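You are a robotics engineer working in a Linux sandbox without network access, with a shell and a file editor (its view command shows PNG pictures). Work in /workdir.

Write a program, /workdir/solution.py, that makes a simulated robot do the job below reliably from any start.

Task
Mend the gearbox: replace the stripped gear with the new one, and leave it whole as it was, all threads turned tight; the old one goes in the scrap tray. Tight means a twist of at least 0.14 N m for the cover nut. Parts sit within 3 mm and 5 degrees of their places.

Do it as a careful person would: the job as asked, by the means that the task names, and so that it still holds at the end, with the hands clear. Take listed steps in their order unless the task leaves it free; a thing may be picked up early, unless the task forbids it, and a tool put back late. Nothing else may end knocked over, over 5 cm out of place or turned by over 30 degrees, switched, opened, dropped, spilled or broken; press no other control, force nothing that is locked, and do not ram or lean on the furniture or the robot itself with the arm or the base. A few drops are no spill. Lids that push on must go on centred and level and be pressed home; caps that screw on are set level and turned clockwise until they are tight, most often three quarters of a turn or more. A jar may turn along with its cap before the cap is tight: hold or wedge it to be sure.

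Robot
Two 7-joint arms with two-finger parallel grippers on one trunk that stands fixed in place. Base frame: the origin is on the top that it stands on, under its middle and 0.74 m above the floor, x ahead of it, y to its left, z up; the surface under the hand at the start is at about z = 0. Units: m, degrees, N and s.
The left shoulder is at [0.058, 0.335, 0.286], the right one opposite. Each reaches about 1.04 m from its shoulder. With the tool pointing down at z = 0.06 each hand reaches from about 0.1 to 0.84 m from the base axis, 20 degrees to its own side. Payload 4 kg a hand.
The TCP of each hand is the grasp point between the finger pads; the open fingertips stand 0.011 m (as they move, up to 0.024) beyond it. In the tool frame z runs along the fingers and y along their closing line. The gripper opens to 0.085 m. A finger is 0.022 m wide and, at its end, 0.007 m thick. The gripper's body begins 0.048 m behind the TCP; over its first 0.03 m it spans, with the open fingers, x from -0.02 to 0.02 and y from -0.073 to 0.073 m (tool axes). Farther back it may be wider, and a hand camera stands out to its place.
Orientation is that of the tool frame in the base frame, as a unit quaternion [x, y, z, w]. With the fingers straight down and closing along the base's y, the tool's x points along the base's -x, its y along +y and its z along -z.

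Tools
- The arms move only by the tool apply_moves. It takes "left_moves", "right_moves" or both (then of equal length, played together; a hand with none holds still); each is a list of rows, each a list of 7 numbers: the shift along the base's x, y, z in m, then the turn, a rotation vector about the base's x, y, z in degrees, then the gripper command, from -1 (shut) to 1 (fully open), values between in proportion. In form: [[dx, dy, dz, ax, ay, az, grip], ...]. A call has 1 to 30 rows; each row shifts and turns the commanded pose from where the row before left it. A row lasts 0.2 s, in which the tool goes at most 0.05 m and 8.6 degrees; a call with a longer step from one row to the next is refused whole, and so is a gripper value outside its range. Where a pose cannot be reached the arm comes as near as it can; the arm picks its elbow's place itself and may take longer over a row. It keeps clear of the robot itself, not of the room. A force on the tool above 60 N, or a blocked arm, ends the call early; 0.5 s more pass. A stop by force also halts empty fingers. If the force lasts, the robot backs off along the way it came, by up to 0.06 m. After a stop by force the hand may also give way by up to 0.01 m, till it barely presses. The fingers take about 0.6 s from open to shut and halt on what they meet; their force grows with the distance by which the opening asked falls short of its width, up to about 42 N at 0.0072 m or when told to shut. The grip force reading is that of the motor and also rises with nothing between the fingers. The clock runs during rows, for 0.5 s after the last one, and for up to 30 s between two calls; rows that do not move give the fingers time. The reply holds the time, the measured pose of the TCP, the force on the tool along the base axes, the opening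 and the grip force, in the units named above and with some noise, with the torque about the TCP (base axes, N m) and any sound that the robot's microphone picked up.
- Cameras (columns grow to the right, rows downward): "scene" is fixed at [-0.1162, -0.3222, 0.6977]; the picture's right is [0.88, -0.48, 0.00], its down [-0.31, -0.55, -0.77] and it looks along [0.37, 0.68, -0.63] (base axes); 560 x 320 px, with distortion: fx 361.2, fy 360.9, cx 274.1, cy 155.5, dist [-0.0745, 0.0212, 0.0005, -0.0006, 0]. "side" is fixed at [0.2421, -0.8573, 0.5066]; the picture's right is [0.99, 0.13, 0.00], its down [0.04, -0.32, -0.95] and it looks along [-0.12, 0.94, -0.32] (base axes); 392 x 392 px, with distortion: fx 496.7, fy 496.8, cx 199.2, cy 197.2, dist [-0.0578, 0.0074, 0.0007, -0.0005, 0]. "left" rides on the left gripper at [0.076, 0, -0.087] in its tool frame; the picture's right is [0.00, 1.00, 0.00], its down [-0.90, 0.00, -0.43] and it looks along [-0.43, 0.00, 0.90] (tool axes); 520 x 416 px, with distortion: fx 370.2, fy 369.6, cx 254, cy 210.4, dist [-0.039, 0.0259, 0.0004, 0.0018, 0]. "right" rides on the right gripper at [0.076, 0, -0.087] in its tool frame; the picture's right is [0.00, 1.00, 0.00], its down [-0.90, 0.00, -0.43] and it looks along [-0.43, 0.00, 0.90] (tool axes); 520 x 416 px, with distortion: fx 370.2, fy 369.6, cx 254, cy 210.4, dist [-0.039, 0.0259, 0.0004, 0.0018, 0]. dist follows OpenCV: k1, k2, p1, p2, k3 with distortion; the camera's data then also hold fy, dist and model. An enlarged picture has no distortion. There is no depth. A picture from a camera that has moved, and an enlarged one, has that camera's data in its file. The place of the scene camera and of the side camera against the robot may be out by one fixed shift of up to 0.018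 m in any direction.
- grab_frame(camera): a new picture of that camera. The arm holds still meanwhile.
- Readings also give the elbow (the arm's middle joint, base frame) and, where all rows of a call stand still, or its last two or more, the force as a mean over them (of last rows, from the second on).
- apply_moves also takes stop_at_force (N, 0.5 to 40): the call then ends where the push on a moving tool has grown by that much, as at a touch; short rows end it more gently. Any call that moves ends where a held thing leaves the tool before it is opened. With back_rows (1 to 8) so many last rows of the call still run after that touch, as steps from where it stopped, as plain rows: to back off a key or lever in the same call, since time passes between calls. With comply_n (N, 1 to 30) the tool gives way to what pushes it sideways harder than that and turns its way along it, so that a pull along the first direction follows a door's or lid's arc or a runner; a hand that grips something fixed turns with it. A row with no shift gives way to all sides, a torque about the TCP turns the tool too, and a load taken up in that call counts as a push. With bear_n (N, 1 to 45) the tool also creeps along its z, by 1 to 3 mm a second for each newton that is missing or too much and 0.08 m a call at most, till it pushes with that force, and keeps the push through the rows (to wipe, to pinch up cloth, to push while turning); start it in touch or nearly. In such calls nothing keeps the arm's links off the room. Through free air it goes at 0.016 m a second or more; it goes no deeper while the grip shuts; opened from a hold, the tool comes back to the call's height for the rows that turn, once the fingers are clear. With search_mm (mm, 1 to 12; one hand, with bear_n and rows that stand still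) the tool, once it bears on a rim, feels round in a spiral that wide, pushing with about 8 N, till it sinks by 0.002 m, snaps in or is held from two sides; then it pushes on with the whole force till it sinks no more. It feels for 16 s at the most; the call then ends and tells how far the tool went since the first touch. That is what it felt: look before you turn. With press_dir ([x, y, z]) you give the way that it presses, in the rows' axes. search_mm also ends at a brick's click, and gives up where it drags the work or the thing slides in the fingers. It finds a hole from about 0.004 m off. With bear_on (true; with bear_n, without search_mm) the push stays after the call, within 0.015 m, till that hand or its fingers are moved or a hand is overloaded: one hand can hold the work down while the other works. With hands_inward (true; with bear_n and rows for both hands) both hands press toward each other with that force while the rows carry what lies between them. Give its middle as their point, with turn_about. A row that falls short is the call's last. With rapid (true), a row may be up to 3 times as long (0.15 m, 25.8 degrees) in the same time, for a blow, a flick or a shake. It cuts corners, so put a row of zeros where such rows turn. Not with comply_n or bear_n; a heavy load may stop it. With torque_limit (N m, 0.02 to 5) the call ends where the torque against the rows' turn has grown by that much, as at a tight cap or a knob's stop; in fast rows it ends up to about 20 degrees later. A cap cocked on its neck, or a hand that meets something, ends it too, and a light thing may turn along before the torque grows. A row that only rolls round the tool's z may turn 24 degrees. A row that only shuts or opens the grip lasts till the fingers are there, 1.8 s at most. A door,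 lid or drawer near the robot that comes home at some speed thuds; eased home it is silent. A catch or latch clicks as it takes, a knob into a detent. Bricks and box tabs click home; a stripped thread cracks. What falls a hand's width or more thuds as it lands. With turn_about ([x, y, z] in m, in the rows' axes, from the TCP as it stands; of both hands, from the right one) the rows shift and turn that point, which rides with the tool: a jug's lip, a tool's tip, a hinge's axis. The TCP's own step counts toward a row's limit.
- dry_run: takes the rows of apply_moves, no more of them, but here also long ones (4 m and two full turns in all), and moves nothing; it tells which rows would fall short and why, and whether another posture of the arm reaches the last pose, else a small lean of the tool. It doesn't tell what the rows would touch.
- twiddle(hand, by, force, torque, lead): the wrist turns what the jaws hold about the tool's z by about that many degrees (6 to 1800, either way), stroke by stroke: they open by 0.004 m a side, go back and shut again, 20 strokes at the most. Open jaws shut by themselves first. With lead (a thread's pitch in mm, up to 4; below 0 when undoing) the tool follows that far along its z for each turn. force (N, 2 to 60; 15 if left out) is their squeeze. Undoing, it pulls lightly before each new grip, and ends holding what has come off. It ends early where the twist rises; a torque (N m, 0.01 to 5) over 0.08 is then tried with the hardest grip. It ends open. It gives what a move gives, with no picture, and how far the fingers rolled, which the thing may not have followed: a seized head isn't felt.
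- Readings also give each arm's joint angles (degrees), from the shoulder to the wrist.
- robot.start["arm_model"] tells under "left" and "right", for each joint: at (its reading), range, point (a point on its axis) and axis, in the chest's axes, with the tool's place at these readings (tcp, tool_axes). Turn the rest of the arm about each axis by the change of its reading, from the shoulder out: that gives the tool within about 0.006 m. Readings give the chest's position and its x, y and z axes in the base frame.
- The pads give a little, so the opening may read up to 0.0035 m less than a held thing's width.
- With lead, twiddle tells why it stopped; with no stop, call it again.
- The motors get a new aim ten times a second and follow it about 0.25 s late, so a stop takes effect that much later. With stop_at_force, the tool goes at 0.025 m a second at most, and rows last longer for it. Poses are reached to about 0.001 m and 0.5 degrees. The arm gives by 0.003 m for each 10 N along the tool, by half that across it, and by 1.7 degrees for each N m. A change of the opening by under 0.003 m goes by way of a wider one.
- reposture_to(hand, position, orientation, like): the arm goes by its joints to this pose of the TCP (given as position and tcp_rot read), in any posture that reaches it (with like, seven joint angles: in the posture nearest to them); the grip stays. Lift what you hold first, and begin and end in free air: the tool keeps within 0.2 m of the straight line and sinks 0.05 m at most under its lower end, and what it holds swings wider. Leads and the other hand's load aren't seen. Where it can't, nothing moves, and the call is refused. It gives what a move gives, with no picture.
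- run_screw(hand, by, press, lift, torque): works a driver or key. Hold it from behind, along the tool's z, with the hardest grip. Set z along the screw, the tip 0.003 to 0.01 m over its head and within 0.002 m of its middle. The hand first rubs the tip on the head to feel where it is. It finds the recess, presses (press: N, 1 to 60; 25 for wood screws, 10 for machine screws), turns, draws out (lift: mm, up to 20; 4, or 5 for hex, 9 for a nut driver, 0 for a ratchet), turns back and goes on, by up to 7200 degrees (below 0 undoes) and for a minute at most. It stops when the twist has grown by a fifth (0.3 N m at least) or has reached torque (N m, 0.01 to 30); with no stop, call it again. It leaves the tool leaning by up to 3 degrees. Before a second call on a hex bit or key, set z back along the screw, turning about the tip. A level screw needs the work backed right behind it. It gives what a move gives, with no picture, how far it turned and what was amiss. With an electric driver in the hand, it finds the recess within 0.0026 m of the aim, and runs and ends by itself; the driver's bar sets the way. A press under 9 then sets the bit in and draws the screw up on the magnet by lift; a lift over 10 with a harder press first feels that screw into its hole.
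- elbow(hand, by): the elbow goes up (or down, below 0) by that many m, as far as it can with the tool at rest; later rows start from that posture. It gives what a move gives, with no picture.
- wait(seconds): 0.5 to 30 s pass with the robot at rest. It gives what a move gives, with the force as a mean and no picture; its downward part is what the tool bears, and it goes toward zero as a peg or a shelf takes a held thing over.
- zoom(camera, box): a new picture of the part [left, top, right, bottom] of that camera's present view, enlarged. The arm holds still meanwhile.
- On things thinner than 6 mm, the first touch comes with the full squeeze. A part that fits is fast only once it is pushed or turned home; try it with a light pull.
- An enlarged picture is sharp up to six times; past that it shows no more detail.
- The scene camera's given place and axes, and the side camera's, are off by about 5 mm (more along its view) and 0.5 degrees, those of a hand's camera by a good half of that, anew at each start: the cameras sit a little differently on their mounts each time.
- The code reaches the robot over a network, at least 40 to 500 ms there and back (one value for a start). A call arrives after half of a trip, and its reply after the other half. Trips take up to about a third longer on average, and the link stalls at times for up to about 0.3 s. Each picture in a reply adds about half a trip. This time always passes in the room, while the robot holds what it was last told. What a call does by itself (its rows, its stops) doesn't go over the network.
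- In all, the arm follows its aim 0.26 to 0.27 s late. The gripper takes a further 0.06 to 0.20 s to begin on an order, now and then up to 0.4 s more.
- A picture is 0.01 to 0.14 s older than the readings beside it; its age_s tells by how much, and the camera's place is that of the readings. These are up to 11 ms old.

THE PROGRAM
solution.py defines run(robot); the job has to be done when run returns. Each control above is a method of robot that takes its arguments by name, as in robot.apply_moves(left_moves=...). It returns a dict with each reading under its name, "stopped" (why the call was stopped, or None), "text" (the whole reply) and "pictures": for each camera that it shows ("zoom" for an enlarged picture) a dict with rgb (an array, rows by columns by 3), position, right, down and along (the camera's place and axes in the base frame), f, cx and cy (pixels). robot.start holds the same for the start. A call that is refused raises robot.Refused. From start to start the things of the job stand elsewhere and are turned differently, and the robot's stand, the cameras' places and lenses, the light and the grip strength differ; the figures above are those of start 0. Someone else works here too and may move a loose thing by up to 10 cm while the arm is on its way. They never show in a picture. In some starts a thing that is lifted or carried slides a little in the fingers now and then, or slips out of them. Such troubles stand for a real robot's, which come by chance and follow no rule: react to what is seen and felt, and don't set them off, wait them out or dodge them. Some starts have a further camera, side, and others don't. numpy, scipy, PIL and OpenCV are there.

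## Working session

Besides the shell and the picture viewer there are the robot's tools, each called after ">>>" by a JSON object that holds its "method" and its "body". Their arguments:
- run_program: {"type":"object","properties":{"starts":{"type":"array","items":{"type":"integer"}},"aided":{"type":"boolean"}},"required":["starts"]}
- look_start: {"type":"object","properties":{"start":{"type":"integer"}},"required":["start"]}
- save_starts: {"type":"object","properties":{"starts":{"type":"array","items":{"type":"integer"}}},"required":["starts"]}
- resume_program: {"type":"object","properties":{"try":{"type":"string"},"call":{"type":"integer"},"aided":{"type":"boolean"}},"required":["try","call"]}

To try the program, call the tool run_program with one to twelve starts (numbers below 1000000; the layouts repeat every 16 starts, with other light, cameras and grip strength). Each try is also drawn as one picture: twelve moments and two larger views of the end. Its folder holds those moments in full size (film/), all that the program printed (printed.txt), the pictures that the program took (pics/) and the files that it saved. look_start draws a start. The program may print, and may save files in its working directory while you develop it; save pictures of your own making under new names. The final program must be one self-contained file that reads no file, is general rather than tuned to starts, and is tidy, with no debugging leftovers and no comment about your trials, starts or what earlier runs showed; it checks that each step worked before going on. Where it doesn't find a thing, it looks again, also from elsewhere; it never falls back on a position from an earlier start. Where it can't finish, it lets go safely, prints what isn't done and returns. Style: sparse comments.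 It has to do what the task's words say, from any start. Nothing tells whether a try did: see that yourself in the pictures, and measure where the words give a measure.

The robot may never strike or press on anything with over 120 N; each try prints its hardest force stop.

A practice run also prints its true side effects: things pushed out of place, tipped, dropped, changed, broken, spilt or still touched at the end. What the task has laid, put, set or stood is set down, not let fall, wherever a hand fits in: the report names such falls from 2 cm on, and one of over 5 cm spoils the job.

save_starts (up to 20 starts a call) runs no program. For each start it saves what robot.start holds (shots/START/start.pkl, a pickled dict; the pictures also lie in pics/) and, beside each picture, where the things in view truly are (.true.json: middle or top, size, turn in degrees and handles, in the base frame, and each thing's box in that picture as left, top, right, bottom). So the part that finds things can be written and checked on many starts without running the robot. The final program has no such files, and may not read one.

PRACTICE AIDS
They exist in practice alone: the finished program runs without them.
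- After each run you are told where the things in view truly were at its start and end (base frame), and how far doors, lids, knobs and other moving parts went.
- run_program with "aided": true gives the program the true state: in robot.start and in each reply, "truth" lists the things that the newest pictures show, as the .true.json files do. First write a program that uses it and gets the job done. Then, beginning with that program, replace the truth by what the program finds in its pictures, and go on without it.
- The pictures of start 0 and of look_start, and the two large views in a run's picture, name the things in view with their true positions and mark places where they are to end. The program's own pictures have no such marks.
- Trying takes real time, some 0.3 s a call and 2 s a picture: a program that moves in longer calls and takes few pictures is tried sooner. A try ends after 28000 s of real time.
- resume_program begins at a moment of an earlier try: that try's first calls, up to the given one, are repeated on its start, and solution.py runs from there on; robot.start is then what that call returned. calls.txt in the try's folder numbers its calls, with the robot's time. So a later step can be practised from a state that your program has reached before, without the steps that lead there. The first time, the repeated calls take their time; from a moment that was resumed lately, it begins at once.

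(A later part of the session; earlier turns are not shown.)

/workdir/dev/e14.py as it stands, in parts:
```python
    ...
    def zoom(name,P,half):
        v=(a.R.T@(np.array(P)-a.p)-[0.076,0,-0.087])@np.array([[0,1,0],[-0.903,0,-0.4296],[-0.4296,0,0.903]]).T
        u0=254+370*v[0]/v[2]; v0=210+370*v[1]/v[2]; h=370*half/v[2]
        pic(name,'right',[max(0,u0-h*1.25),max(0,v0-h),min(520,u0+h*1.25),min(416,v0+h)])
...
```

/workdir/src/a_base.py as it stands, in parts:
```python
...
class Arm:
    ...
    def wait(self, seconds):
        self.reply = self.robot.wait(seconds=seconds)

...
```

```bash
cd /workdir; sed -n 1,480p src/d_job.py
```

```text
# The job

ORDER = (OLD_GEAR, NEW_GEAR, SPINDLE, COVER, NUT)
HUB = np.array([0.19, 0.12])
HEADROOM = 0.055  # over the bench; below it the hand feels its way
TOURS = (((0.22, 0.02, -180, 8), (0.22, 0.22, -180, 8), (0.22, 0.36, -190, 0), (0.2, 0.12, -255, 8), (0.2, 0.16, -105, 8)),
         ((0.1, 0.1, -100, 0), (0.3, 0.42, -130, 0), (0.24, 0.44, -200, -15), (0.3, 0.2, -200, -15),
          (0.14, 0.14, -270, 0), (0.24, -0.1, -200, 0)))


def strain(lean):
    return lean / 75 if lean > 0 else -lean / 48


class Job:
    def __init__(self, robot):
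        self.arm = Arm(robot)
        self.sight = Sight(robot, self.arm)
        self.bare, self.box = np.zeros(Terrain.SHAPE, bool), None
        self.places, self.load, self.hold, self.grasp = {}, None, None, None
        self.done, self.parked, self.missing = set(), {NEW_GEAR}, []
        self.failed_grips, self.failed_spots = [], []
        self.tracks = {}  # of things that creep over the bench: place, time and velocity
        self.upset = False  # the tray may have been struck since the old gear went in

    # Finding a way

    def terrain(self, gripped=None, width=1.0, bare=None):
        """All that stands on the bench, but for the pieces of the gripped thing up to that width."""
        ground = Terrain(self.bare if bare is None else bare)
        ground.add(ground.within(np.zeros(2), 0.055), 0.13)
        if self.box is not None:
            housing = ground.inside(self.box, HOUSING_SIZE)
            ground.add(ground.inside(self.box, BASE_SIZE), 0.007)
            for x, y in product((-0.06, 0.06), (-0.023, 0.023)):
                ground.add(ground.within(self.box([x, y, 0]), 0.0055), 0.012)
            ground.add(ground.inside(self.box, (0.108, 0.028)), 0.03)
            ground.add(housing, 0.042)
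            ground.add(housing & ~ground.inside(self.box * Frame([-0.008, 0, 0]), (0.07, 0.045)), HOUSING_RIM)
            ground.add(ground.inside(self.box * Frame([-0.035, -0.033, 0]), (0.009, 0.022)), 0.052)
            ground.add(ground.within(self.box(NUT.seat), 0.003), STUD_TOP)
        for part, frame in self.places.items():
            if part is TRAY:
                ground.add(ground.inside(frame, TRAY_SIZE), TRAY_FLOOR)
                ground.add(ground.inside(frame, TRAY_SIZE) & ~ground.inside(frame, TRAY_HOLLOW), TRAY_RIM)
            elif part is not self.load:
                for solid in part.bodies:
                    if part is not gripped or np.ptp(solid.corners[:, 1]) > width + 0.002:
                        ground.add_solid(frame(solid.corners))
        return ground

    def admits(self, ground, pose, points, shifts=np.zeros(3)):
        """Whether the hand has room in this pose, so shifted: the fingers barely, the rest with some to spare."""
        world, fingers = Frame.of_hand(pose)(points) + shifts[..., None, :], points[:, 2] > -0.03
        return (self.arm.may_reach(pose, points) & (ground.gap(world[..., fingers, :], 0.002) > 0.0003)
                & (ground.gap(world[..., ~fingers, :], 0.006) > 0.004))

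    def body(self):
        points = hand_points(self.arm.width)
        return points if self.load is None else np.vstack([points, self.grasp(self.load.points)])

    def route(self, ground, goal, then):
        """Poses that lead up, across and down towards the goal, clear of all things and within reach."""
        here, body = self.arm.pose, self.body()
        there = Frame.of_hand(goal)(body)
        if ground.gap(there, 0.004) < 0.003 or not self.arm.may_reach(goal, body):
            return None
        above = goal + RISE * max(0.0, HEADROOM - there[:, 2].min())
        hub_before, hub_after = np.r_[HUB, 0, here[3:]], np.r_[HUB, 0, goal[3:]]
        ways = ([], [np.r_[goal[:3], here[3:]]], [np.r_[here[:3], goal[3:]]], [hub_after], [hub_before],
                [hub_before, np.r_[HUB, 0, here[3], 0, 0], np.r_[HUB, 0, goal[3], 0, 0], hub_after])
        routes = []
        for rank, way in enumerate(ways):
            legs = np.array([here, *way, goal]) * (1 - RISE)
            samples = np.vstack([np.linspace(a, b, 2 + int(np.abs((b - a) / [0.008, 0.008, 1, 6, 6, 6]).max()))
                                 for a, b in zip(legs, legs[1:])])
            swept = np.vstack([Frame.of_hand(sample)(body) for sample in samples])
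            level = max(min(here[2], above[2]), 0.007 - ground.gap(swept, 0.006), HEADROOM - swept[:, 2].min())
            legs[:, 2] = np.maximum(level, [here[2], *[level] * len(way), above[2]])
            routes.append((level + 0.003 * rank, [*legs, above]))
        for _, poses in sorted(routes, key=lambda route: route[0]):
            if self.arm.reaches([*poses, goal, *then]):
                return poses
        return None

    def go(self, goal, then=(), ground=None):
        """Goes to the pose if it and those that follow can be reached."""
        arm, goal = self.arm, np.array(goal, float)
        poses = self.route(ground or self.terrain(), goal, then)
        if poses is None:
            return False
        arrived = arm.follow(poses, 0.03 if self.load is None else 0.02)
        if arrived and poses[-1][2] > goal[2] + 0.001:
            arrived = arm.follow([goal], 0.005, stop_at_force=4)
        self.check_load()
        if arm.stopped:
            raise Trouble("the hand was stopped on its way")
        return arrived and distance(arm.frame.p, goal[:3]) < 0.015

    def retreat(self):
        return any(self.go(np.r_[HUB, height, self.arm.pose[3], 0, 0]) for height in (0.14, 0.19))

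    def make_room(self, point):
        arm = self.arm
        if distance(point[:2], arm.left_base) < 0.22 and len(arm.left_turns(point)):
            if distance(arm.frame.p[:2], arm.left_base) < 0.18:
                self.retreat()
            arm.left_away(point)

    # Finding things

    @property
    def time(self):
        return max(self.arm.reply["time_s"], self.sight.time)

    def load_pieces(self):
        return [] if self.load is None else [self.grasp(solid.corners) for solid in self.load.shape]

    def overview(self, stations):
        height = 0.29 if self.load is None else 0.34
        for x, y, yaw, lean in stations:
            if self.go((x, y, height, yaw, lean, 0)):
                TR.tag = 'tour'
                yield self.sight.snap(load=self.load_pieces())

    def circle(self, point, gap, half=None):
        """Views of the point from up to three sides."""
        shots, taken, ground = [], [], self.terrain()
        yaws = sorted(range(-270, 1, 45), key=lambda yaw: abs(yaw - self.arm.pose[3]))
        for spread, lean in ((80, 0), (80, -25), (40, 0), (40, 25), (40, -25)):
            for yaw in yaws:
                pose = np.r_[point - attitude(yaw, lean) @ [0.03, 0, gap], yaw, lean, 0]
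                if len(shots) < 3 and all(abs(yaw - other) > spread for other in taken) and self.go(pose, ground=ground):
                    taken.append(yaw)
                    shots.append(self.sight.snap(point if half else None, half, self.load_pieces()))
                    yield shots[-1]

    def open_bench(self, part):
        """All that is known not to be the part. Small unknown patches may be the part itself."""
        return self.terrain(part, bare=cv2.morphologyEx(np.uint8(self.bare), cv2.MORPH_CLOSE, disc(15)) > 0)

    def spots(self, part, upright):
        """Where the first solid of a thing could be."""
        grid = block((-0.08, 0.46), (-0.25, 0.62), (part.level,) * 2 if upright else (0.005, 0.085), 0.005)
        ground = Terrain(self.bare)
        plausible = ground.gap(grid[:, None] * [1, 1, 0], 0.0) > -0.15
        return grid[plausible & (self.terrain().gap(grid[:, None], 0.02) < 0.06)]

    def inspect(self, part, guess):
        """Measures from close by a thing in any position; gives its frame, its score and its track, if any."""
        gap, ground = 0.1 if self.load is None else 0.15, self.open_bench(part)
        floors = {0.0, float(self.terrain().under(guess(part.middle), 0))}
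        self.places[part], found = guess, (guess, 0.0, None)
        self.make_room(guess.p)
        TR.tag = 'inspect ' + part.name
        if next(self.circle(guess(part.middle), gap), None) is not None:
            guess, velocity = self.sight.watch(part, guess, ground, self.load_pieces())
            if velocity is None:
                found = *self.measure(part, guess, gap, floors), None
            else:
                found = self.trail(part, guess, gap, velocity)
        del self.places[part]
        note('inspect', part.name, '%.2f' % found[1], ERR(part, found[0]))
        return found

    def measure(self, part, guess, gap, floors):
        point = guess(part.middle)
        views = self.sight.views(list(self.circle(point, gap, part.radius + 0.03)))
        heights = (part.level,) * 2 if part is TRAY else (max(0.004, point[2] - 0.035), point[2] + 0.035)
        spots = block(*zip(point[:2] - 0.05, point[:2] + 0.05), heights, 0.004)
        fits = [fit[:2] for fit in self.sight.search(part, views, spots, 3, (0,) * (part is TRAY))[:1]]
        if fits and part is not TRAY:
            fits += [self.sight.resting(part, views, fits[0][0], floor) for floor in floors]
        if part is not TRAY and (not fits or distance(fits[0][0](part.middle), point) > 0.004):
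            fits.append(self.sight.resting(part, views, guess, 0.0))
        if fits and part is NEW_GEAR and distance(point[:2], self.box(part.seat)[:2]) < 0.03:
            # White on pale grey: it scores low in the housing.
            frame, score = align(part.shape, self.box * Frame(part.seat), views, Sight.PINNED, Sight.FINE)
            fits.append((frame, score + 0.12))
        return max(fits, key=lambda fit: fit[1], default=(guess, 0.0))

    def trail(self, part, guess, gap, velocity):
        """Measures a creeping thing; the views are shifted along with it."""
        since = self.time
        views = self.sight.views(list(islice(self.circle(guess(part.middle) + 6 * velocity, gap, part.radius + 0.04), 2)))
        for view in views:
            view.given = Frame(velocity * (since - view.time)) * view.given
        frame, score = self.sight.resting(part, views, guess, 0.0)
        return frame, score + 0.05, (frame, since, velocity)

    def guesses(self, part, shots):
        """Where the part may be: first as each picture comes in, and then from all of them together."""
        views = []
        for shot in shots:
            views += self.sight.views([shot])
            self.bare |= self.sight.bare_bench(views[-1:])
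            frame, score = self.sight.lying(part, views[-1], self.open_bench(part), self.spots(part, True))
            note('lying', '%.2f' % score, frame and ERR(part, frame))
            if score > 0.33:
                yield frame
        found = self.sight.search(part, views, self.spots(part, part is TRAY), 6, (0,) * (part is TRAY), Sight.COARSE)
        note('guesses', [('%.2f %.2f' % item[1:], ERR(part, item[0])) for item in found[:4]])
        yield from [frame for frame, outline, colour in found[:3] if outline * colour > 0.04]

    def find(self, part):
        note('== find', part.name)
        if self.load is None:
            self.arm.grip(0.085)
        last = self.places.pop(part, None)
        best, tried = (last, 0.0, None), []
        TR.tag = 'around ' + part.name
        rounds = ((self.circle(last.p * [1, 1, 0], 0.21) if last else (), 0.5), (self.overview(TOURS[0]), 0.48),
                  (self.overview(TOURS[1]), 0.44), (self.overview(TOURS[0]), 0.38))
        for shots, enough in rounds:
            if enough < 0.4:
                tried.clear()
            for guess in self.guesses(part, shots):
                if all(distance(guess(part.middle), point) > 0.025 for point in tried):
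                    tried.append(guess(part.middle))
                    best = max(best, self.inspect(part, guess), key=lambda fit: fit[1])
                if best[1] >= enough:
                    break
            if best[1] >= enough:
                if best[2]:
                    self.tracks[part] = best[2]
                return self.register(part, best[0])
        raise Stuck(f"the {part.name} is nowhere to be seen")

    def register(self, part, frame):
        for floor in (0.0, TRAY_FLOOR, *[COVER.seat[2]] * (part is COVER)):
            if frame.tilt < 4 and abs(frame.p[2] - floor) < 0.002:
                frame = Frame.upright([*(frame(part.middle) - part.middle)[:2], floor], frame.heading)
        footprint = Terrain(np.ones(Terrain.SHAPE, bool))
        for solid in part.bodies:
            footprint.add_solid(frame(solid.corners))
        self.bare |= cv2.dilate(np.uint8(footprint.height > 0), disc(2)) > 0
        self.places[part] = frame
        if part in self.missing:
            self.missing.remove(part)
        self.review(part)

    def review(self, part):
        if part in ORDER and part is not NUT:
            (self.done.add if self.is_home(part) else self.done.discard)(part)

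    def miss(self, part):
        self.tracks.pop(part, None)
        if part not in self.missing:
            self.missing.append(part)

    def is_seated(self, part):
        off = (self.box * Frame(part.seat)).inverse() * self.places[part]
        if part is COVER:
            return off.tilt < 3 and distance(off(SPINDLE.seat), SPINDLE.seat) < 0.0022 and distance(off(NUT.seat), NUT.seat) < 0.0022
        if part is NUT:
            return off.tilt < 12 and np.linalg.norm(off.p[:2]) < 0.003 and -0.003 < off.p[2] < 0.011
        return off.tilt < 8 and np.linalg.norm(off.p) < 0.0025

    def is_home(self, part):
        if part is not OLD_GEAR:
            return self.is_seated(part)
        middle = self.places[TRAY].inverse()(self.places[part](part.middle))
        return bool((np.abs(middle) < [TRAY_HOLLOW[0] / 2, TRAY_HOLLOW[1] / 2, 0.033]).all())

    def look(self, part):
        """Updates the place of a thing under the hand; false if it is not there."""
        TR.tag = 'look ' + part.name
        pinned = part in (OLD_GEAR, NEW_GEAR, SPINDLE) and self.is_seated(part)
        guess = Frame(self.box(part.seat), self.places[part].R) if pinned else self.places[part]
        seen = self.sight.look(part, guess, pinned, self.load_pieces())
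        if seen is None:
            self.miss(part)
        else:
            self.places[part] = seen
        return seen is not None

    def foresee(self, part, time):
        """The part's place at that time."""
        if part in self.tracks:
            frame, since, velocity = self.tracks[part]
            self.places[part] = Frame(velocity * (time - since)) * frame
        return self.places[part]

    def look_before(self, part, time):
        """Looks at the part; one that creeps, twice and just before that time."""
        if part not in self.tracks:
            return self.look(part)
        for lead in (7, 4.5):
            self.arm.wait(float(np.clip(time - lead - self.time, 0.5, 20)))
            self.foresee(part, self.time + 0.3)
            if not self.look(part):
                return False
            seen, (before, since, _) = self.places[part], self.tracks[part]
            self.tracks[part] = seen, self.time, (seen(part.middle) - before(part.middle)) * [1, 1, 0] / (self.time - since)
            note('track', 1000 * self.tracks[part][2], 'early by', time - self.time)
        return True

    def calibrate(self):
        """Measures the gearbox from all sides, and with it how the camera sits on its mount."""
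        self.make_room(self.box(NUT.seat))
        TR.tag = 'box'
        stations = ((-90, 0, 0.14), (-135, 0, 0.12), (-180, 20, 0.19), (-225, -15, 0.13), (-270, 0, 0.14))
        views = self.sight.views([self.sight.snap(self.box([0.005, 0, 0.06]), 0.06) for yaw, lean, z in stations
                                  if self.go((*self.box.p[:2], z, yaw, lean, 0))])
        if len(views) < 3:
            return False
        self.box, score = align(GEARBOX.shape, self.box, views, [0.01, 0.01, 0, 0, 0, 0.1],
                                (0.008, 0.005, 0.003, 0.002, 0.0012), [0.003, 0.003, 0.004, 0.006, 0.006, 0.006])
        note('calibrated', len(views), score, self.box.p, self.box.heading, self.sight.mount)
        if score < 0.45:
            self.sight.mount[:] = 0
        return score >= 0.45

    def survey(self):
        self.arm.left_away(HUB + [0, 0.12])
        views = []
        for stations in (*TOURS, TOURS[0]):
            views += self.sight.views(list(self.overview(stations)))
            self.bare = self.sight.bare_bench(views)
            for frame, _, _ in self.sight.search(GEARBOX, views, self.spots(GEARBOX, True), 6, (0,), Sight.COARSE)[:1]:
                self.box = frame
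                self.bare |= Terrain.inside(frame, BASE_SIZE)
                self.places = {part: frame * Frame(part.seat) for part in (OLD_GEAR, SPINDLE, COVER, NUT)}
                if self.calibrate():
                    return self.chart(views)
            self.box, self.places = None, {}
        raise Stuck("the gearbox is nowhere to be seen")

    def chart(self, views):
        self.bare = self.sight.bare_bench(views) | Terrain.inside(self.box, np.add(BASE_SIZE, 0.016))
        self.places = {part: self.box * Frame(part.seat) for part in self.places}
        for part in (TRAY, NEW_GEAR):
            for view in views:
                view.maps.clear()
            found = self.sight.search(part, views, self.spots(part, True), 6, (0,), (0.008, 0.005, 0.003, 0.002))
            note('chart', part.name, [('%.2f %.2f' % item[1:], ERR(part, item[0])) for item in found[:2]])
            if found and found[0][1] > 0.3 and found[0][2] > 0.35:
                self.register(part, found[0][0])
            else:
                self.miss(part)

    # Picking up

    def grips(self, part):
        """Attitudes of the hand that close square across the part, with how awkward they are."""
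        frame, now = self.places[part], self.arm.pose[3]
        axis, standing = frame.R[:, 2], not 8 < frame.tilt < 172
        first = self.box.heading if standing else bearing(axis[1], axis[0])
        square = np.cross(axis, turn([0, 0, first])[:, 0] if abs(axis[2]) > 0.7 else -UP)
        square = frame.R[:, 1] if part is COVER else square / np.linalg.norm(square)
        for angle in np.arange(0, 360, 180 if part is COVER else 15 if abs(axis[2]) > 0.5 else 7.5):
            closing = turn(axis * angle) @ square
            yaw, roll = (bearing(-closing[0], closing[1]) + 290) % 360 - 290, -math.degrees(math.asin(closing[2]))
            if abs(roll) > 31:
                continue
            along = attitude(yaw, 0, roll).T @ -axis
            straight = bearing(along[0], along[2])
            for lean in (straight + np.arange(-25, 26, 12.5) if frame.tilt < 8 else np.arange(-35, 66, 10)):
                slant = wrap(lean - straight)
                ends = [1.5 * strain(slant) if frame.tilt < 60 else strain(slant)]
                ends += [strain(wrap(slant + side * rest)) + 0.1 for rest in part.rests[1:] for side in (-1, 1)
                         if rest < frame.tilt - 40]
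                cost = max(strain(lean), min(ends)) + abs(roll) / 60 + (abs(yaw - now) + abs(yaw + 240) / 2) / 2000
                cost += 0.4 * (part is COVER and abs(wrap(yaw - frame.heading)) > 90)
                cost += sum(p is part and abs(yaw - y) < 25 and abs(lean - l) < 15 for p, y, l in self.failed_grips)
                yield cost, (yaw, lean, roll)

    @staticmethod
    def grip_pose(frame, hold, angles, offset=0.0):
        pad = [offset, 0, tip_reach(hold.width) - hold.depth]
        return np.r_[frame(hold.contact * UP) - attitude(*angles) @ pad, angles]

    @staticmethod
    def grip_shifts(frame, hold, angles):
        """Shifts of the hand that leave enough of the part between the pads, with how much worse they hold."""
        R, aside = attitude(*angles), 0.007 + 0.65 * hold.leeway
        shifts = np.array([[x, 0, -z] for x in np.linspace(-aside, aside, 5) for z in (0, 0.002, 0.0035, 0.0055, 0.009)])
        line = np.linspace([-hold.leeway, 0, hold.span[0]], [hold.leeway, 0, hold.span[1]], 40)
        local = (line - hold.contact * UP) @ frame.R.T @ R - shifts[:, None]
        between = (np.abs(local[..., 0]) < 0.0085) & (local[..., 2] < hold.depth - 0.0032)
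        length = between.mean(1) * distance(line[0], line[-1])
        cost = 0.1 * shifts.any(1) + 0.15 * np.abs(shifts[:, 0]) / aside + 0.5 * np.maximum(0, 1 - length / 0.01)
        return shifts[length > 0.003] @ R.T, cost[length > 0.003]

    def approaches(self, part, ground):
        """Holds that leave the hand room, the best first, each with a pose over the part and the one in which to close."""
        frame, options = self.places[part], []
        for rank, usual in enumerate(part.holds):
            around, holds = self.terrain(part, usual.width), (usual, replace(usual, opening=usual.width + 0.005))
            hands = [np.vstack([hand_points(hold.opening), hand_points(hold.width)]) for hold in holds]
            for cost, angles in self.grips(part):
                pose, (shifts, flaws) = self.grip_pose(frame, usual, angles), self.grip_shifts(frame, usual, angles)
                costs = np.array([np.where(self.admits(around, pose, hand, shifts), flaws, np.inf) for hand in hands])
                costs += [[cost + 0.4 * rank], [cost + 0.4 * rank + 0.25]]
                if np.isfinite(costs).any():
                    narrow, k = np.unravel_index(costs.argmin(), costs.shape)
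                    options.append((costs.min(), holds[narrow], pose + np.r_[shifts[k], 0, 0, 0], around))
        for _, hold, pose, around in sorted(options, key=lambda option: option[0]):
            opened = hand_points(hold.opening)
            hover = pose - np.r_[0.03 * attitude(*pose[3:])[:, 2], 0, 0, 0]
            hover += RISE * np.clip(0.006 - ground.gap(Frame.of_hand(hover)(opened), 0.004), 0, 0.04)
            if self.admits(around, pose, opened, np.linspace(0, hover[:3] - pose[:3], 8)).all():
                yield hold, hover, pose

    def approach(self, part):
        ground = self.terrain()
        for self.hold, hover, pose in islice(self.approaches(part, ground), 40):
            self.arm.grip(self.hold.opening)
            try:
                if self.go(hover, [pose], ground):
                    return hover, pose
            except Trouble:
                self.failed_grips.append((part, *pose[3:5]))
                raise
        creeping = part in self.tracks
        self.miss(part)
        if not creeping and self.drag(part):
            raise Trouble(f"the {part.name} had to be drawn into the open")
        raise NoWay(f"the {part.name} is out of reach")

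    def drag(self, part):
        """Draws a thing that lies too tight for a grip into the open, with the shut fingers pressed on it."""
        arm, frame, ground, whole = self.arm, self.places[part], self.terrain(part), self.terrain()
        outline, hand = frame(part.corners), hand_points(0.0)
        if outline[:, 2].min() > 0.015:
            return False
        shifts = np.vstack([ring(radius, 0) for radius in np.arange(0.015, 0.14, 0.015)])
        ways = outline + np.linspace(0, shifts, 13)[:, :, None]
        blocked = (ground.under(ways, 0) > TRAY_FLOOR + 0.001).mean(-1)
        cost = 20 * np.maximum(0, blocked[1:] - blocked[0]).max(0) + 4 * np.linalg.norm(shifts, axis=1)
        cost += sum((ground.under(ways[-1], margin) > TRAY_FLOOR + 0.001).mean(-1) for margin in (0, 0.008, 0.016, 0.024))
        poses = [self.grip_pose(frame, part.holds[0], angles) + 0.002 * RISE for awkward, angles in self.grips(part) if awkward < 0.9]
        for spare in (0, 0.006, 0.012):
            opened = hand_points(part.holds[0].opening + spare)
            cost += 0.5 * ~np.any([self.admits(ground, pose, opened, shifts) for pose in poses], 0)
        point = frame(part.middle)
        point[2] = whole.under(point, 0.006)
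        arm.grip(0.0)
        for shift in shifts[np.argsort(cost)[:6]]:
            for lean, yaw in product((0, 15, -15, 30), range(-270, -89, 30)):
                pose = np.r_[point - attitude(yaw, lean)[:, 2] * tip_reach(0), yaw, lean, 0]
                pose += RISE * (point[2] - Frame.of_hand(pose)(hand)[:, 2].min())
                if (self.admits(ground, pose, hand, np.linspace(0, shift, 13)).all()
                        and self.go(pose + 0.025 * RISE, [pose, pose + np.r_[shift, 0, 0, 0]], whole)):
                    arm.shift(-0.032 * UP, 0.003, stop_at_force=2)
                    arm.play([arm.row()] * 4 + [arm.row(shift / 25)] * 25, bear_n=4, comply_n=8, press_dir=[0, 0, -1])
                    arm.shift(0.03 * UP)
                    self.places[part] = Frame(shift) * frame
                    return True
        return False

    def take_hold(self, part, frame):
        """Notes the part as held; the pads have centred and squared it."""
        held = self.arm.frame.inverse() * frame
        R = turn([0, -bearing(held.R[0, 2], -held.R[2, 2]), 0]) @ DOWN
        if part is COVER and held.R[1, 1] < 0:
            R = R @ turn([0, 0, 180])
        self.load, self.grasp = part, Frame(held(self.hold.contact * UP) * [1, 0, 1] - self.hold.contact * R[:, 2], R)
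        self.done.discard(part)
        self.parked.discard(part)
        self.tracks.pop(part, None)

    def pick(self, part):
        arm = self.arm
        note('== pick', part.name)
        for _ in range(4):
            self.make_room(self.places[part].p)
            meeting = self.time + 19
            planned = self.foresee(part, meeting)
            hover, pose = self.approach(part)
            if not self.look_before(part, meeting):
                raise Trouble(f"the {part.name} is not where it was")
            seen = self.foresee(part, self.time + 4.5)
            if np.linalg.norm(seen(part.corners) - planned(part.corners), axis=1).max() < (0.011 if part in self.tracks else 0.005):
                break
        else:
            self.miss(part)
            raise Trouble(f"the {part.name} keeps moving")
```

```bash
cd /workdir; sed -n 480,960p src/d_job.py
```

```text
            raise Trouble(f"the {part.name} keeps moving")
        hover = arm.pose_of(seen * planned.inverse() * Frame.of_hand(hover))
        arm.follow([hover])
        arm.settle(hover, 0.001)
        seen = self.foresee(part, self.time + 2.6)
        pose = arm.pose_of(seen * planned.inverse() * Frame.of_hand(pose))
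        if arm.follow([pose], 0.005, stop_at_force=4) and part not in self.tracks:
            arm.settle(pose)
        if distance(arm.frame.p, pose[:3]) < 0.0035:
            arm.grip(0.0)
            if abs(arm.width - self.hold.width) < 0.003:
                self.take_hold(part, seen)
                self.check_grasp(lifted=False)
                if seen.p[2] > 0.03 or self.is_seated(part):
                    return self.draw(0.038)
                return self.ease_out()
            arm.grip(self.hold.opening)
        self.failed_grips.append((part, *pose[3:5]))
        arm.follow([hover], 0.01)
        if part in self.tracks:
            self.miss(part)
        raise Trouble(f"no hold on the {part.name}")

    def ease_out(self):
        """Lifts the load off the bench, and from under the gearbox's overhang."""
        self.draw(0.005)
        ground, body = self.terrain(), self.arm.frame(self.body())
        for shift in np.vstack([ring(radius, 0, 12) for radius in (0, 0.005, 0.01, 0.02, 0.03)]):
            if ground.gap(body + shift + 0.006 * UP, 0.004) > 0:
                self.arm.shift(shift + 0.005 * UP, 0.004, stop_at_force=5)
                break
        self.check_load()

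    def lose_load(self, how):
        part, self.load = self.load, None
        self.places[part] = self.arm.frame * self.grasp
        self.miss(part)
        raise Trouble(f"the {part.name} {how}")

    def check_load(self):
        if self.load is not None and self.arm.width < self.hold.width - 0.004:
            self.lose_load("has slipped out")

    def check_grasp(self, lifted=True):
        """Updates how the load sits in the fingers; false if that cannot be made out."""
        TR.tag = 'held ' + self.load.name
        seen = self.sight.held(self.load, self.grasp, lifted)
        self.grasp = seen or self.grasp
        return seen is not None

    def draw(self, by):
        """Lifts the load clear; if it sticks, it is lowered and let go."""
        arm, top = self.arm, self.arm.pose[2] + by
        for options in ({"stop_at_force": 10}, {"stop_at_force": 15, "comply_n": 2}):
            arm.shift((top - arm.pose[2]) * UP, 0.004, **options)
            self.check_load()
            if arm.pose[2] > top - 0.003:
                return
            arm.play([arm.row()] * 5, comply_n=1)
        arm.shift((top - by - arm.pose[2]) * UP, 0.003, stop_at_force=3)
        arm.grip(self.hold.opening)
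        self.lose_load("sticks")

    # Putting down

    @property
    def slant(self):
        """The hand's lean that holds the load upright."""
        return bearing(self.grasp.R[0, 2], -self.grasp.R[2, 2])

    def hold_pose(self, point, yaw, tilt=0.0):
        """The pose that puts the load at the point; the cover is kept square to the yaw."""
        angles = [yaw, wrap(self.slant + tilt), 0.0]
        if self.load is COVER:
            angles[0] -= wrap(Frame(R=attitude(0, self.slant) @ self.grasp.R).heading, 180)
        pose = np.r_[point - attitude(*angles) @ self.grasp.p, angles]
        return pose + RISE * max(0.0, 0.0008 - Frame.of_hand(pose)(hand_points(self.hold.width))[:, 2].min())

    def ways_to(self, point):
        now = self.arm.pose[3]
        if self.load is COVER:
            yaws = np.arange(-720, 361, 360) + self.box.heading + 180 * (self.grasp.R[1, 1] < 0)
        else:
            yaws = np.arange(-720, 361, 15) + self.box.heading
        return [(point, yaw, 0) for yaw in sorted(yaws[(yaws > -292) & (yaws < 80)], key=lambda yaw: abs(yaw - now) + abs(yaw + 240) / 2)]

    def free_spots(self):
        """Ways to set the load down on the bench, upright if it can be and else as it would lie."""
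        part, ground = self.load, self.terrain()
        for other, frame in self.places.items():
            if other is TRAY:
                ground.add(ground.inside(frame, TRAY_SIZE), TRAY_RIM)
            elif other is not part and other in (NEW_GEAR, NUT):
                ground.add(ground.within(frame(other.middle), other.radius + 0.008), 0.05)
        for point in self.failed_spots:
            ground.add(ground.within(point, 0.035), 0.05)
        grid = block((0.0, 0.34), (-0.14, 0.48), (0, 0), 0.01)
        for rest in part.rests:
            options, tried = [], []
            for tilt in {rest, -rest}:
                if strain(wrap(self.slant + tilt)) > 1.15:
                    continue
                for yaw in range(-270, -89 if abs(self.slant) < 30 else 61, 15 if part is COVER else 30):
                    R = attitude(yaw, self.slant + tilt) @ self.grasp.R
                    origin = -(part.corners @ R.T)[:, 2].min() * UP if rest else np.zeros(3)
                    hand = Frame.of_hand(self.hold_pose(origin, yaw, tilt))
                    thing = (hand * self.grasp)(part.points)
                    near = grid[ground.gap(grid[:, None] + thing, 0.008) > -0.002]
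                    points = np.vstack([hand(hand_points(self.hold.opening + 0.01)), thing]) + 0.003 * UP
                    room = sum(ground.gap(near[:, None] + points, margin) > 0 for margin in (0.006, 0.012, 0.018, 0.024))
                    cost = np.linalg.norm(near - self.box.p, axis=1) - 0.03 * room + abs(yaw - self.arm.pose[3]) * 0.0003
                    cost += 2 * np.maximum(0, 0.2 - np.linalg.norm(near[:, :2] - self.arm.left_base, axis=1))
                    cost += 4 * np.maximum(0, 0.06 - near[:, 0])
                    if rest:
                        cost += 0.15 * self.regrip_blocks(ground, hand * self.grasp, near)
                    options += [(c, yaw, tilt, *spot) for c, spot in zip(cost[room > 0], near[room > 0] + origin)]
            for _, yaw, tilt, *point in sorted(options):
                if all(distance(point, other) > 0.03 or abs(yaw - other_yaw) > 30 for other, other_yaw in tried):
                    tried.append((point, yaw))
                    yield np.array(point), yaw, tilt
                    if len(tried) > 20:
                        break

    def regrip_blocks(self, ground, frame, spots):
        """For a load laid on its side at each of the spots: in how many ways the grip that stands it up is hindered."""
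        hold, stem = self.load.holds[0], bearing(frame.R[1, 2], frame.R[0, 2])
        blocks = np.zeros(len(spots))
        for yaw, lean in ((stem, 55), (stem + 180, -35)):
            pose = self.grip_pose(frame, hold, (yaw, lean, 0)) + 0.01 * RISE
            hand = Frame.of_hand(pose)
            blocks += ((ground.gap(spots[:, None] + hand(hand_points(hold.opening)), 0.008) < 0)
                       | (np.linalg.norm(spots + hand(self.arm.wrist) - self.arm.shoulder, axis=1) > self.arm.span))
        return blocks

    def bring(self, ways, above):
        """Carries the load over the first of the places that can be reached, and checks how it sits in the fingers."""
        ground = self.terrain()
        fingers = np.vstack([hand_points(self.hold.opening), hand_points(self.hold.width)])
        for way in ways:
            pose = self.hold_pose(*way)
            hover = pose + above * RISE
            hover += RISE * np.clip(0.006 - ground.gap(Frame.of_hand(hover)(self.body()), 0.004), 0, 0.04)
            if self.admits(ground, pose, fingers) and self.go(hover, [pose], ground):
                self.check_grasp()
                return way
        raise NoWay(f"there is no way to put the {self.load.name} down")

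    def lower(self, way, entry):
        """Lowers the load till it rests, letting it find its guide; true if it got all the way down."""
        arm, goal = self.arm, self.hold_pose(*way)
        mouth = goal + (entry + 0.003) * RISE

        def short():
            self.check_load()
            return arm.pose[2] - goal[2]

        if arm.follow([mouth], 0.005, stop_at_force=4):
            arm.settle(mouth, 0.0004)
            arm.shift(-(short() + 0.003) * UP, 0.002, stop_at_force=3)
        if entry:
            arm.play([arm.row()] * 12, bear_n=5, comply_n=1.5, press_dir=[0, 0, -1])
            if max(0.0025, entry / 2) < short() < entry + 0.0025:
                note('SEARCH', 1000 * short())
                arm.play([arm.row()] * 2, bear_n=8, search_mm=4, press_dir=[0, 0, -1])
        note('short', 1000 * short())
        return -0.004 < short() < (0.0028 if entry else 0.0035)

    def release(self, seated=False):
        part, arm = self.load, self.arm
        frame = self.box * Frame(part.seat) if seated else arm.frame * self.grasp
        arm.grip(self.hold.opening)
        self.load = None
        self.register(part, frame)
        arm.shift(0.03 * UP)
        if self.look(part):
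            self.review(part)

    def set_down(self):
        part = self.load
        note('== set down', part.name)
        way = self.bring(self.free_spots(), 0.05)
        if not self.lower(way, 0):
            self.arm.shift(0.03 * UP)
            before = self.grasp
            self.check_grasp()
            if distance(before.p, self.grasp.p) < 0.002 or not self.lower(way, 0):
                self.failed_spots.append(way[0])
                raise Trouble(f"the {part.name} does not come down to the bench")
        self.release()
        if way[2]:
            self.failed_spots.append(way[0])
            self.miss(part)

    def let_go(self):
        """Puts the load down by feel alone."""
        arm, part = self.arm, self.load
        arm.shift(max(0.0, 0.17 - arm.pose[2]) * UP, 0.005, stop_at_force=10)
        with suppress(Trouble):
            poses = (self.hold_pose(*way) for way in self.free_spots())
            any(self.go(np.r_[pose[:2], 0.17, pose[3:]], [pose]) for pose in poses)
        if self.load is not None:
            arm.shift(-arm.pose[2] * UP, 0.005, stop_at_force=3)
            self.load, self.places[part] = None, arm.frame * self.grasp
            self.miss(part)
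        arm.grip(self.hold.opening)
        arm.shift(0.05 * UP, 0.005, stop_at_force=10)

    def put_in(self, host, offset, entry):
        """Puts the load in the tray or in the parked cover, wherever that is by now."""
        note('== put in', host.name)
        for _ in range(4):
            point = self.places[host](offset)
            self.make_room(point)
            way = self.bring(self.ways_to(point), 0.045)
            if not self.look(host):
                raise Trouble(f"the {host.name} is not where it was")
            way = (self.places[host](offset), *way[1:])
            if distance(point, way[0]) < 0.005:
                self.arm.follow([self.hold_pose(*way) + 0.03 * RISE], 0.01)
                if self.lower(way, entry):
                    return self.release()
                self.draw(0.02)
        raise NoWay(f"the {self.load.name} does not go into the {host.name}")

    def seat(self):
        """Puts the load in its place in the gearbox, and keeps hold of it."""
        part, arm = self.load, self.arm
        note('== seat', part.name)
        point = self.box([*part.seat[:2], STUD_TOP - part.entry] if part is NUT else part.seat)
        self.make_room(self.box(NUT.seat))
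        for _ in range(3):
            way = self.bring(self.ways_to(point), 0.016 if part is NUT else 0.045)
            if part is COVER:
                top = self.places[SPINDLE](0.059 * UP) - self.box(SPINDLE.seat)
                over_spindle = self.hold_pose(point + top * [1, 1, 0] + 0.036 * UP, way[1])
                arm.follow([over_spindle])
                arm.settle(over_spindle)
                arm.shift(-0.012 * UP, 0.002, stop_at_force=3)
            if self.lower(way, part.entry):
                return way
            self.draw(max(0.005, self.hold_pose(*way)[2] + 0.04 - arm.pose[2]))
        if part is not NEW_GEAR:
            self.done.discard(ORDER[ORDER.index(part) - 1])
        raise NoWay(f"the {part.name} does not go home")

    # The nut

    def nut_pose(self, foot, yaw):
        """The fingers stay well above the cover, lest they drag it round."""
        return self.grip_pose(Frame([*self.box(NUT.seat)[:2], foot + 0.002]), NUT.holds[0], (yaw, 0, 0), -NUT_OFFSET)

    def reach_nut(self, foot):
        """Brings the open fingers round the nut on its stud; gives the yaws between which they can turn it."""
        arm, self.hold = self.arm, NUT.holds[0]
        self.make_room(self.box(NUT.seat))
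        arm.grip(self.hold.opening)
        if distance(arm.frame.p, self.nut_pose(foot, arm.pose[3])[:3]) > 0.006:
            if not any(self.go(self.nut_pose(foot + 0.026, yaw), [self.nut_pose(foot, yaw)]) for yaw in (-210, -180, -240, -135)):
                raise NoWay("the nut is out of reach")
            pose = self.nut_pose(foot, arm.pose[3])
            arm.settle(pose + 0.026 * RISE, 0.001)
            if not arm.follow([pose], 0.005, stop_at_force=4):
                self.miss(NUT)
                raise Trouble("the fingers met something beside the nut")
        now = arm.pose[3]
        low, high = (next((yaw for yaw in yaws if arm.reaches([self.nut_pose(foot, at) for at in np.linspace(now, yaw, 6)])), now)
                     for yaws in (range(-285, int(now), 15), range(max(-90, int(now)), int(now), -15)))
        if high - low < 45:
            raise NoWay("there is no room to turn the nut")
        note('span', low, high)
        return low, min(high, low + 192)

    def regrip_nut(self, foot, yaw):
        """The open fingers turn back above the gear's stem, which stands close by."""
        arm, goal, above = self.arm, self.nut_pose(foot, yaw), self.nut_pose(foot + 0.007, self.arm.pose[3])
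        arm.set_opening(self.hold.opening)
        arm.play([arm.row(), arm.row(above[:3] - arm.frame.p), *arm.stroke(yaw - arm.pose[3], 0), arm.row(-0.007 * UP)])
        arm.settle(goal, 0.0009)
        arm.grip(0.0)
        if abs(arm.width - self.hold.width) > 0.003:
            arm.grip(self.hold.opening)
            self.miss(NUT)
            raise Trouble("no hold on the nut")

    def unscrew(self):
        note('== unscrew')
        arm, foot, turned = self.arm, self.places[NUT].p[2], 0.0
        self.done.discard(NUT)
        low, high = self.reach_nut(foot)
        while turned < 3600:
            self.regrip_nut(foot, low)
            start = arm.pose[3]
            arm.play(arm.stroke(high - start, (high - start) / 360 * PITCH, 12 if turned else 8))
            angle = max(arm.pose[3] - start, 10)
            turned, foot = turned + angle, min(foot + angle / 360 * PITCH, STUD_TOP - NUT.entry)
            self.places[NUT] = self.box * Frame([*NUT.seat[:2], foot])
            gripped = arm.frame
            arm.shift(0.006 * UP, 0.001, stop_at_force=4)
            if arm.pose[2] > gripped.p[2] + 0.004 or arm.width < self.hold.width - 0.004:
                note('turned', turned)
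                self.take_hold(NUT, arm.frame * gripped.inverse() * self.places[NUT])
                return self.draw(0.008)
        raise Trouble("the nut does not come off")

    def run_down(self, low, high):
        """Screws the nut on till it meets the cover."""
        arm, foot, turned, jams = self.arm, self.places[NUT].p[2], 0.0, 0
        while turned < 3600 and jams < 3:
            self.regrip_nut(foot, high)
            start = arm.pose[3]
            if turned < 350 and foot > NUT.seat[2] + 0.004:
                arm.play(arm.stroke(low - start, 0, 8), bear_n=4, comply_n=2)
            else:
                arm.play(arm.stroke(low - start, (low - start) / 360 * PITCH), torque_limit=0.08)
            angle = max(start - arm.pose[3], 10)
            turned, foot = turned + angle, max(foot - angle / 360 * PITCH, NUT.seat[2])
            self.places[NUT] = self.box * Frame([*NUT.seat[:2], foot])
            if arm.stopped:
                if self.nut_gap() < 0.002:
                    return True
                jams += 1
        return False

    def nut_gap(self):
        TR.tag = 'gap nut'
        seat = self.box * Frame(NUT.seat)
        views = self.sight.close_up(NUT, seat, 0.015)
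        fits = [align(NUT.shape, seat * Frame(gap * UP), views, [0.0002, 0.0002, 0.004, 0, 0, 0], Sight.FINE[1:])
                for gap in (0, 0.003, 0.006)]
        frame, score = max(fits, key=lambda fit: fit[1])
        note('nut gap', 1000 * (frame.p[2] - seat.p[2]), '%.2f' % score, ERR(NUT, frame))
        return frame.p[2] - seat.p[2] if score > 0.4 else math.inf

    def tighten(self):
        note('== tighten')
        arm = self.arm
        low, high = self.reach_nut(self.places[NUT].p[2])
        if not self.run_down(low, high):
            self.unscrew()
            self.park(NUT)
            self.miss(NUT)
            raise Trouble("the nut does not run down its thread")
        # A weak grip slips on the knurl and takes more strokes to draw the nut tight.
        note('== slip')
        strokes, firm = int(np.clip(round(12 - arm.reply["right_grasp_force"] / 4), 2, 9)), 0
        for _ in range(strokes):
            self.regrip_nut(NUT.seat[2], min(high, (low + high) / 2 + 30))
            arm.play(arm.stroke(-min(60, high - low), 0, 2), torque_limit=0.25)
            firm += arm.stopped
            note('twist', arm.reply["right_moment"][2])
            if firm == 2:
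                break
        arm.grip(self.hold.opening)
        arm.shift(0.045 * UP)
        arm.grip(0.085)

    def check_closed(self):
        if not any(self.go((*self.box.p[:2], 0.13, yaw, 0, 0)) for yaw in (-270, -225, -180)):
            raise NoWay("the gearbox cannot be looked at")
        if not self.look(COVER) or not self.is_seated(COVER):
            self.done.discard(COVER)
            raise Trouble("the cover has shifted under the nut")
        if self.nut_gap() > 0.0025:
            self.miss(NUT)
            raise Trouble("the nut is not down on the cover")

    # The course of the job

    def take(self, part):
        if self.load not in (None, part):
            self.park(self.load)
        if self.load is None:
            if part is NUT and self.is_seated(NUT):
                self.unscrew()
            else:
                self.pick(part)

    def park(self, part):
        self.take(part)
        try:
            if part is SPINDLE and COVER in self.parked and self.places[COVER].tilt < 3:
                self.put_in(COVER, (NUT.seat[0], 0, 0.001), SPINDLE.entry)
        except NoWay:
            pass
        if self.load is not None:
            self.set_down()
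        self.parked.add(part)

    def install(self, part):
        if part is not NUT or self.load is not None or not self.is_seated(NUT):
            self.take(part)
            if abs(self.slant) > 27:
                return self.park(part)
            try:
                if part is OLD_GEAR:
                    return self.put_in(TRAY, TRAY_FLOOR * UP, 0)
                way = self.seat()
            except NoWay:
                self.park(part)
                raise
            if part is not NUT:
                return self.release(seated=True)
            self.load, self.places[NUT] = None, Frame(way[0])
        self.tighten()
        self.check_closed()
        self.done.add(NUT)

    def step(self):
        if TRAY not in self.places and TRAY not in self.missing:
            return self.survey()
        if self.missing:
            return self.find(self.missing[0])
        wanted = next(part for part in ORDER if part not in self.done)
        stray = wanted is OLD_GEAR and (np.abs(self.box.inverse()(self.places[OLD_GEAR].p)[:2]) > np.divide(HOUSING_SIZE, 2)).any()
        for part in reversed(ORDER[max(ORDER.index(wanted) + 1, 2):]):
            if part not in self.parked and not stray:
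                return self.park(part)
        self.install(wanted)
        if wanted is NUT and self.upset:
            self.upset = False
            self.missing += [TRAY, OLD_GEAR]

    def back_off(self, trouble):
        """After a failed step: up and away, with whatever is still in the fingers."""
        arm = self.arm
        self.upset |= OLD_GEAR in self.done and distance(arm.frame.p[:2], self.places[TRAY].p[:2]) < 0.12
        if self.load is None and arm.width > 0.004:
            arm.grip(max(arm.width + 0.008, 0.0425 * (arm.command + 1)))
        if arm.pose[2] < 0.14:
            arm.shift(0.035 * UP, 0.005, stop_at_force=10)
        if self.load is not None and arm.width > self.hold.width - 0.004 and not self.check_grasp():
            self.let_go()
        if isinstance(trouble, NoWay):
            if distance(arm.frame.p[:2], arm.left_base) < 0.18:
                arm.left_away(arm.frame.p)
            with suppress(Trouble):
                self.retreat()

    def work(self):
        troubles = 0
        for _ in range(60):
            if len(self.done) == len(ORDER) and not self.missing:
                return
            try:
                self.check_load()
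                self.step()
            except Trouble as trouble:
                print(f"{trouble}.".capitalize()); note('TROUBLE', trouble)
                self.back_off(trouble)
                troubles += 1
                if troubles > 14:
                    break
        raise Stuck("too much has gone wrong")

    def leave(self):
        """Sets down what is still held and takes the hand clear."""
        for _ in range(3):
            try:
                self.check_load()
                if self.load is not None:
                    self.set_down()
            except Trouble as trouble:
                self.back_off(trouble)
        if self.load is not None:
            self.let_go()
        self.arm.shift(max(0.0, 0.22 - self.arm.pose[2]) * UP, 0.02)
        self.arm.grip(0.085)


def run(robot):
    job = Job(robot)
    try:
        job.work()
        print("The gearbox is mended.")
    except (Stuck, robot.Refused) as reason:
        print(f"Not finished: {reason}. Not in place: {', '.join(part.name for part in ORDER if part not in job.done)}.")
    job.leave()
```

```bash
cd /workdir; cat dev/trace.py dev/trace2.py dev/x5.py dev/x2.py; ls runs/041_start44; tail -20 runs/041_start44/printed.txt; tail -5 runs/041_start44/calls.txt
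```

```text
import pickle, time, traceback
NAMES = {'cover nut': 'nut', 'gear cover': 'cover', 'clutch spindle': 'spindle', 'stripped gear': 'stripped gear', 'new gear': 'new gear', 'scrap tray': 'tray'}
class Traced:
    def __init__(self, robot):
        self._r = robot; self.start = robot.start; self.Refused = robot.Refused; self.truth = {}; self.n = 0
        self.f = open('log.txt', 'w'); self.pf = open('pics.pkl', 'wb'); self.shown = {}; self.tag = ''; self.last = robot.start
        self._upd(robot.start)
    def _upd(self, r):
        t = r.get('truth') or []
        for x in (t['things'] if isinstance(t, dict) else t):
            if 'centre' in x: self.truth[NAMES.get(x['name'], x['name'])] = x
    def note(self, *a):
        self.f.write('# ' + ' '.join(str(np.round(x, 4).tolist()) if isinstance(x, (np.ndarray, float)) else str(x) for x in a) + '\n'); self.f.flush()
    def __getattr__(self, name):
        fn = getattr(self._r, name)
        def call(**k):
            self.n += 1
            try: r = fn(**k)
            except self.Refused as e:
                self.f.write('%d %s REFUSED %s\n' % (self.n, name, str(e)[:200])); raise
            self._upd(r)
            if name == 'dry_run':
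                self.f.write('%d dry %s\n' % (self.n, 'no %d: ' % len(k['right_moves']) + r['text'].replace('\n', ' | ')[:300] if 'fall short' in r['text'] else 'ok')); return r
            if name in ('grab_frame', 'zoom'):
                p = dict(r['pictures']['zoom' if name == 'zoom' else k['camera']]); p['png'] = cv2.imencode('.png', p.pop('rgb'))[1]
                p.update(n=self.n, tag=self.tag, cam=k['camera'], truth=dict(self.truth), tcp=self.last['right_position'], quat=self.last['right_tcp_rot'], w=self.last['right_grip_width'])
                pickle.dump(p, self.pf); self.pf.flush(); self.f.write('%d pic %s\n' % (self.n, self.tag)); return r
            self.last = r
            R = Rotation.from_quat(r['right_tcp_rot']).as_matrix(); g = r['right_joint angles'][6] - 100
            ch = ''
            for n_, x in self.truth.items():
                v = (x['centre'], x['yaw'], x['tilt'])
                if self.shown.get(n_) != v:
                    self.shown[n_] = v; ch += ' %s%s y%.0f t%.0f' % (n_[:5], [round(c * 1000) for c in x['centre']], x['yaw'], x['tilt'])
            extra = ' | '.join(x for x in r['text'].split('\n') if x.strip() and not x.startswith(('left_', 'right_', 'chest', 'time_s', 'truth', 'right joints', 'left joints')))
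            self.f.write('%d %s t%.1f [%.1f %.1f %.1f] y%.1f l%.1f F%s M%s w%.1f g%.0f %s%s %s\n' % (self.n, name[:3] + (str(len(k['right_moves'])) if 'right_moves' in k else ''), r['time_s'], *[c * 1000 for c in r['right_position']],
                g + wrap(math.degrees(math.atan2(-R[0, 1], R[1, 1])) - g), math.degrees(math.atan2(R[2, 0], -R[2, 2])), r['right_contact_force'], r['right_moment'], r['right_grip_width'] * 1000, r['right_grasp_force'],
                ','.join('%s=%s' % (a[:4], b) for a, b in k.items() if a not in ('right_moves', 'hand', 'position', 'orientation', 'like')), ch, extra[:260])); self.f.flush()
            return r
        return call

_run = run
def run(robot):
    global TR
    TR = Traced(robot); t0 = time.time()
    try: _run(TR)
    except Exception:
        TR.note(traceback.format_exc()); print(traceback.format_exc()[-900:])
    print('sim %.0f s, real %.0f s, %d calls' % (TR.last['time_s'], time.time() - t0, TR.n))
def note(*a): TR.note(*a)


def ERR(part, frame):
    x = TR.truth.get(NAMES.get(part.name, part.name))
    if x is None: return 'at %s t%.0f h%.1f' % (np.round(1000 * frame(part.middle), 1).tolist(), frame.tilt, frame.heading)
    h = part.corners[:, 2].max()
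    return 'err %s t%.0f/%.0f' % (np.round(1000 * (frame([0, 0, h / 2]) - x['centre']), 1).tolist(), frame.tilt, x['tilt'])

def topple(self, rng):
    arm, part = self.arm, NEW_GEAR
    home = self.places[part]
    if self.load is None: self.pick(part)
    ground = self.terrain()
    for k in range(300):
        a = rng.uniform(0, 6.28); xy = home.p + rng.uniform(0.03, 0.1) * np.array([np.cos(a), np.sin(a), 0])
        if ground.under(xy, 0.026) > 0 or xy[0] < 0.03: continue
        lean = 80 if rng.random() < 0.25 and k < 150 else 28; yaw = rng.uniform(-290, 70)
        pose = np.r_[xy + [0, 0, 0.05], yaw, lean + self.slant, 0]
        pose[2] += 0.003 - Frame.of_hand(pose)(self.body())[:, 2].min()
        if pose[2] < 0.075 and self.go(pose): break
    arm.grip(0.04); self.load = None; self.places[part] = home; self.parked.add(part)
    note('TOPPLED', arm.pose); arm.shift(0.06 * UP, 0.02); self.miss(part)

def work(self):
    self.survey()
    rng = np.random.default_rng(int(1e4 * TR.start['right_position'][0] + 1e5 * TR.start['left_position'][0]) + 11)
    while self.missing: self.step()
    for k in range(3):
        topple(self, rng); t0 = self.time; troubles = []
        for _ in range(14):
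            try:
                self.check_load()
                if self.missing: self.find(self.missing[0]); continue
                self.take(NEW_GEAR)
                ok = abs(self.slant) <= 27
                self.park(NEW_GEAR)
                if ok and not self.missing: break
            except Trouble as trouble:
                note('TROUBLE', trouble); troubles.append(str(trouble)); self.back_off(trouble)
        else:
            print('cycle failed', troubles); return
        print('cycle ok %.0f s' % (self.time - t0), troubles)
Job.work = work

_bring = Job.bring
DROPS = dict(p=0.2, most=1, parts=None)
def bring(self, ways, above):
    if not hasattr(self, 'rng'):
        self.rng = np.random.default_rng(int(1e4 * sum(TR.start['right_position']) + 1e4 * TR.start['left_position'][1])); self.drops = 0
    part = self.load
    if self.drops >= DROPS['most'] or self.rng.random() > DROPS['p'] or (DROPS['parts'] and part.name not in DROPS['parts']):
        return _bring(self, ways, above)
    self.drops += 1
    go, share = self.go, self.rng.uniform(0.0, 1.15)
    follow = self.arm.follow
    def cut(poses, step=0.03, **k):
        rows = self.arm.rows_through(poses, step)
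        self.arm.follow = follow
        self.arm.play(rows[:max(1, int(share * len(rows)))])
        self.arm.grip(self.hold.width + 0.006); self.arm.wait(0.5); self.arm.grip(0.0)
        note('DROP', part.name, 'share %.2f' % share, self.arm.pose); print('drop', part.name)
        return False
    self.arm.follow = cut
    try: return _bring(self, ways, above)
    finally: self.arm.follow = follow
Job.bring = bring
calls.txt
film
film.png
log.txt
pics
pics.pkl
printed.txt
solution.py
    try: _run(TR)
         ~~~~^^^^
  File "solution.py", line 1749, in run
    job.work()
    ~~~~~~~~^^
  File "solution.py", line 1771, in work
    self.survey()
    ~~~~~~~~~~~^^
  File "solution.py", line 1117, in survey
    views += self.sight.views(list(self.overview(stations)))
                              ~~~~^^^^^^^^^^^^^^^^^^^^^^^^^
  File "solution.py", line 923, in overview
    yield self.sight.snap(load=self.load_pieces())
          ~~~~~~~~~~~~~~~^^^^^^^^^^^^^^^^^^^^^^^^^
  File "solution.py", line 678, in snap
    self.time = reply["time_s"]
                ~~~~~^^^^^^^^^^
KeyError: 'time_s'

sim 14 s, real 12 s, 6 calls
2 6.3 s reposture_to
3 8.8 s reposture_to
4 9.0 s dry_run
5 14.4 s apply_moves
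6 14.5 s grab_frame
```

```bash
cd /workdir; cat > solution.py <<'E'
def run(robot):
    for r in (robot.grab_frame(camera="right"), robot.zoom(camera="right", box=[100,100,300,260]), robot.wait(seconds=0.5), robot.grab_frame(camera="right"), robot.dry_run(right_moves=[[0,0,0,0,0,0,1]])):
        print({k: (v if k != 'pictures' else {c: {a: b for a, b in p.items() if a != 'rgb'} for c, p in v.items()}) for k, v in r.items() if k not in ('truth',)} if 'time_s' not in r else r['time_s'])
E
```

```text
(no output)
```

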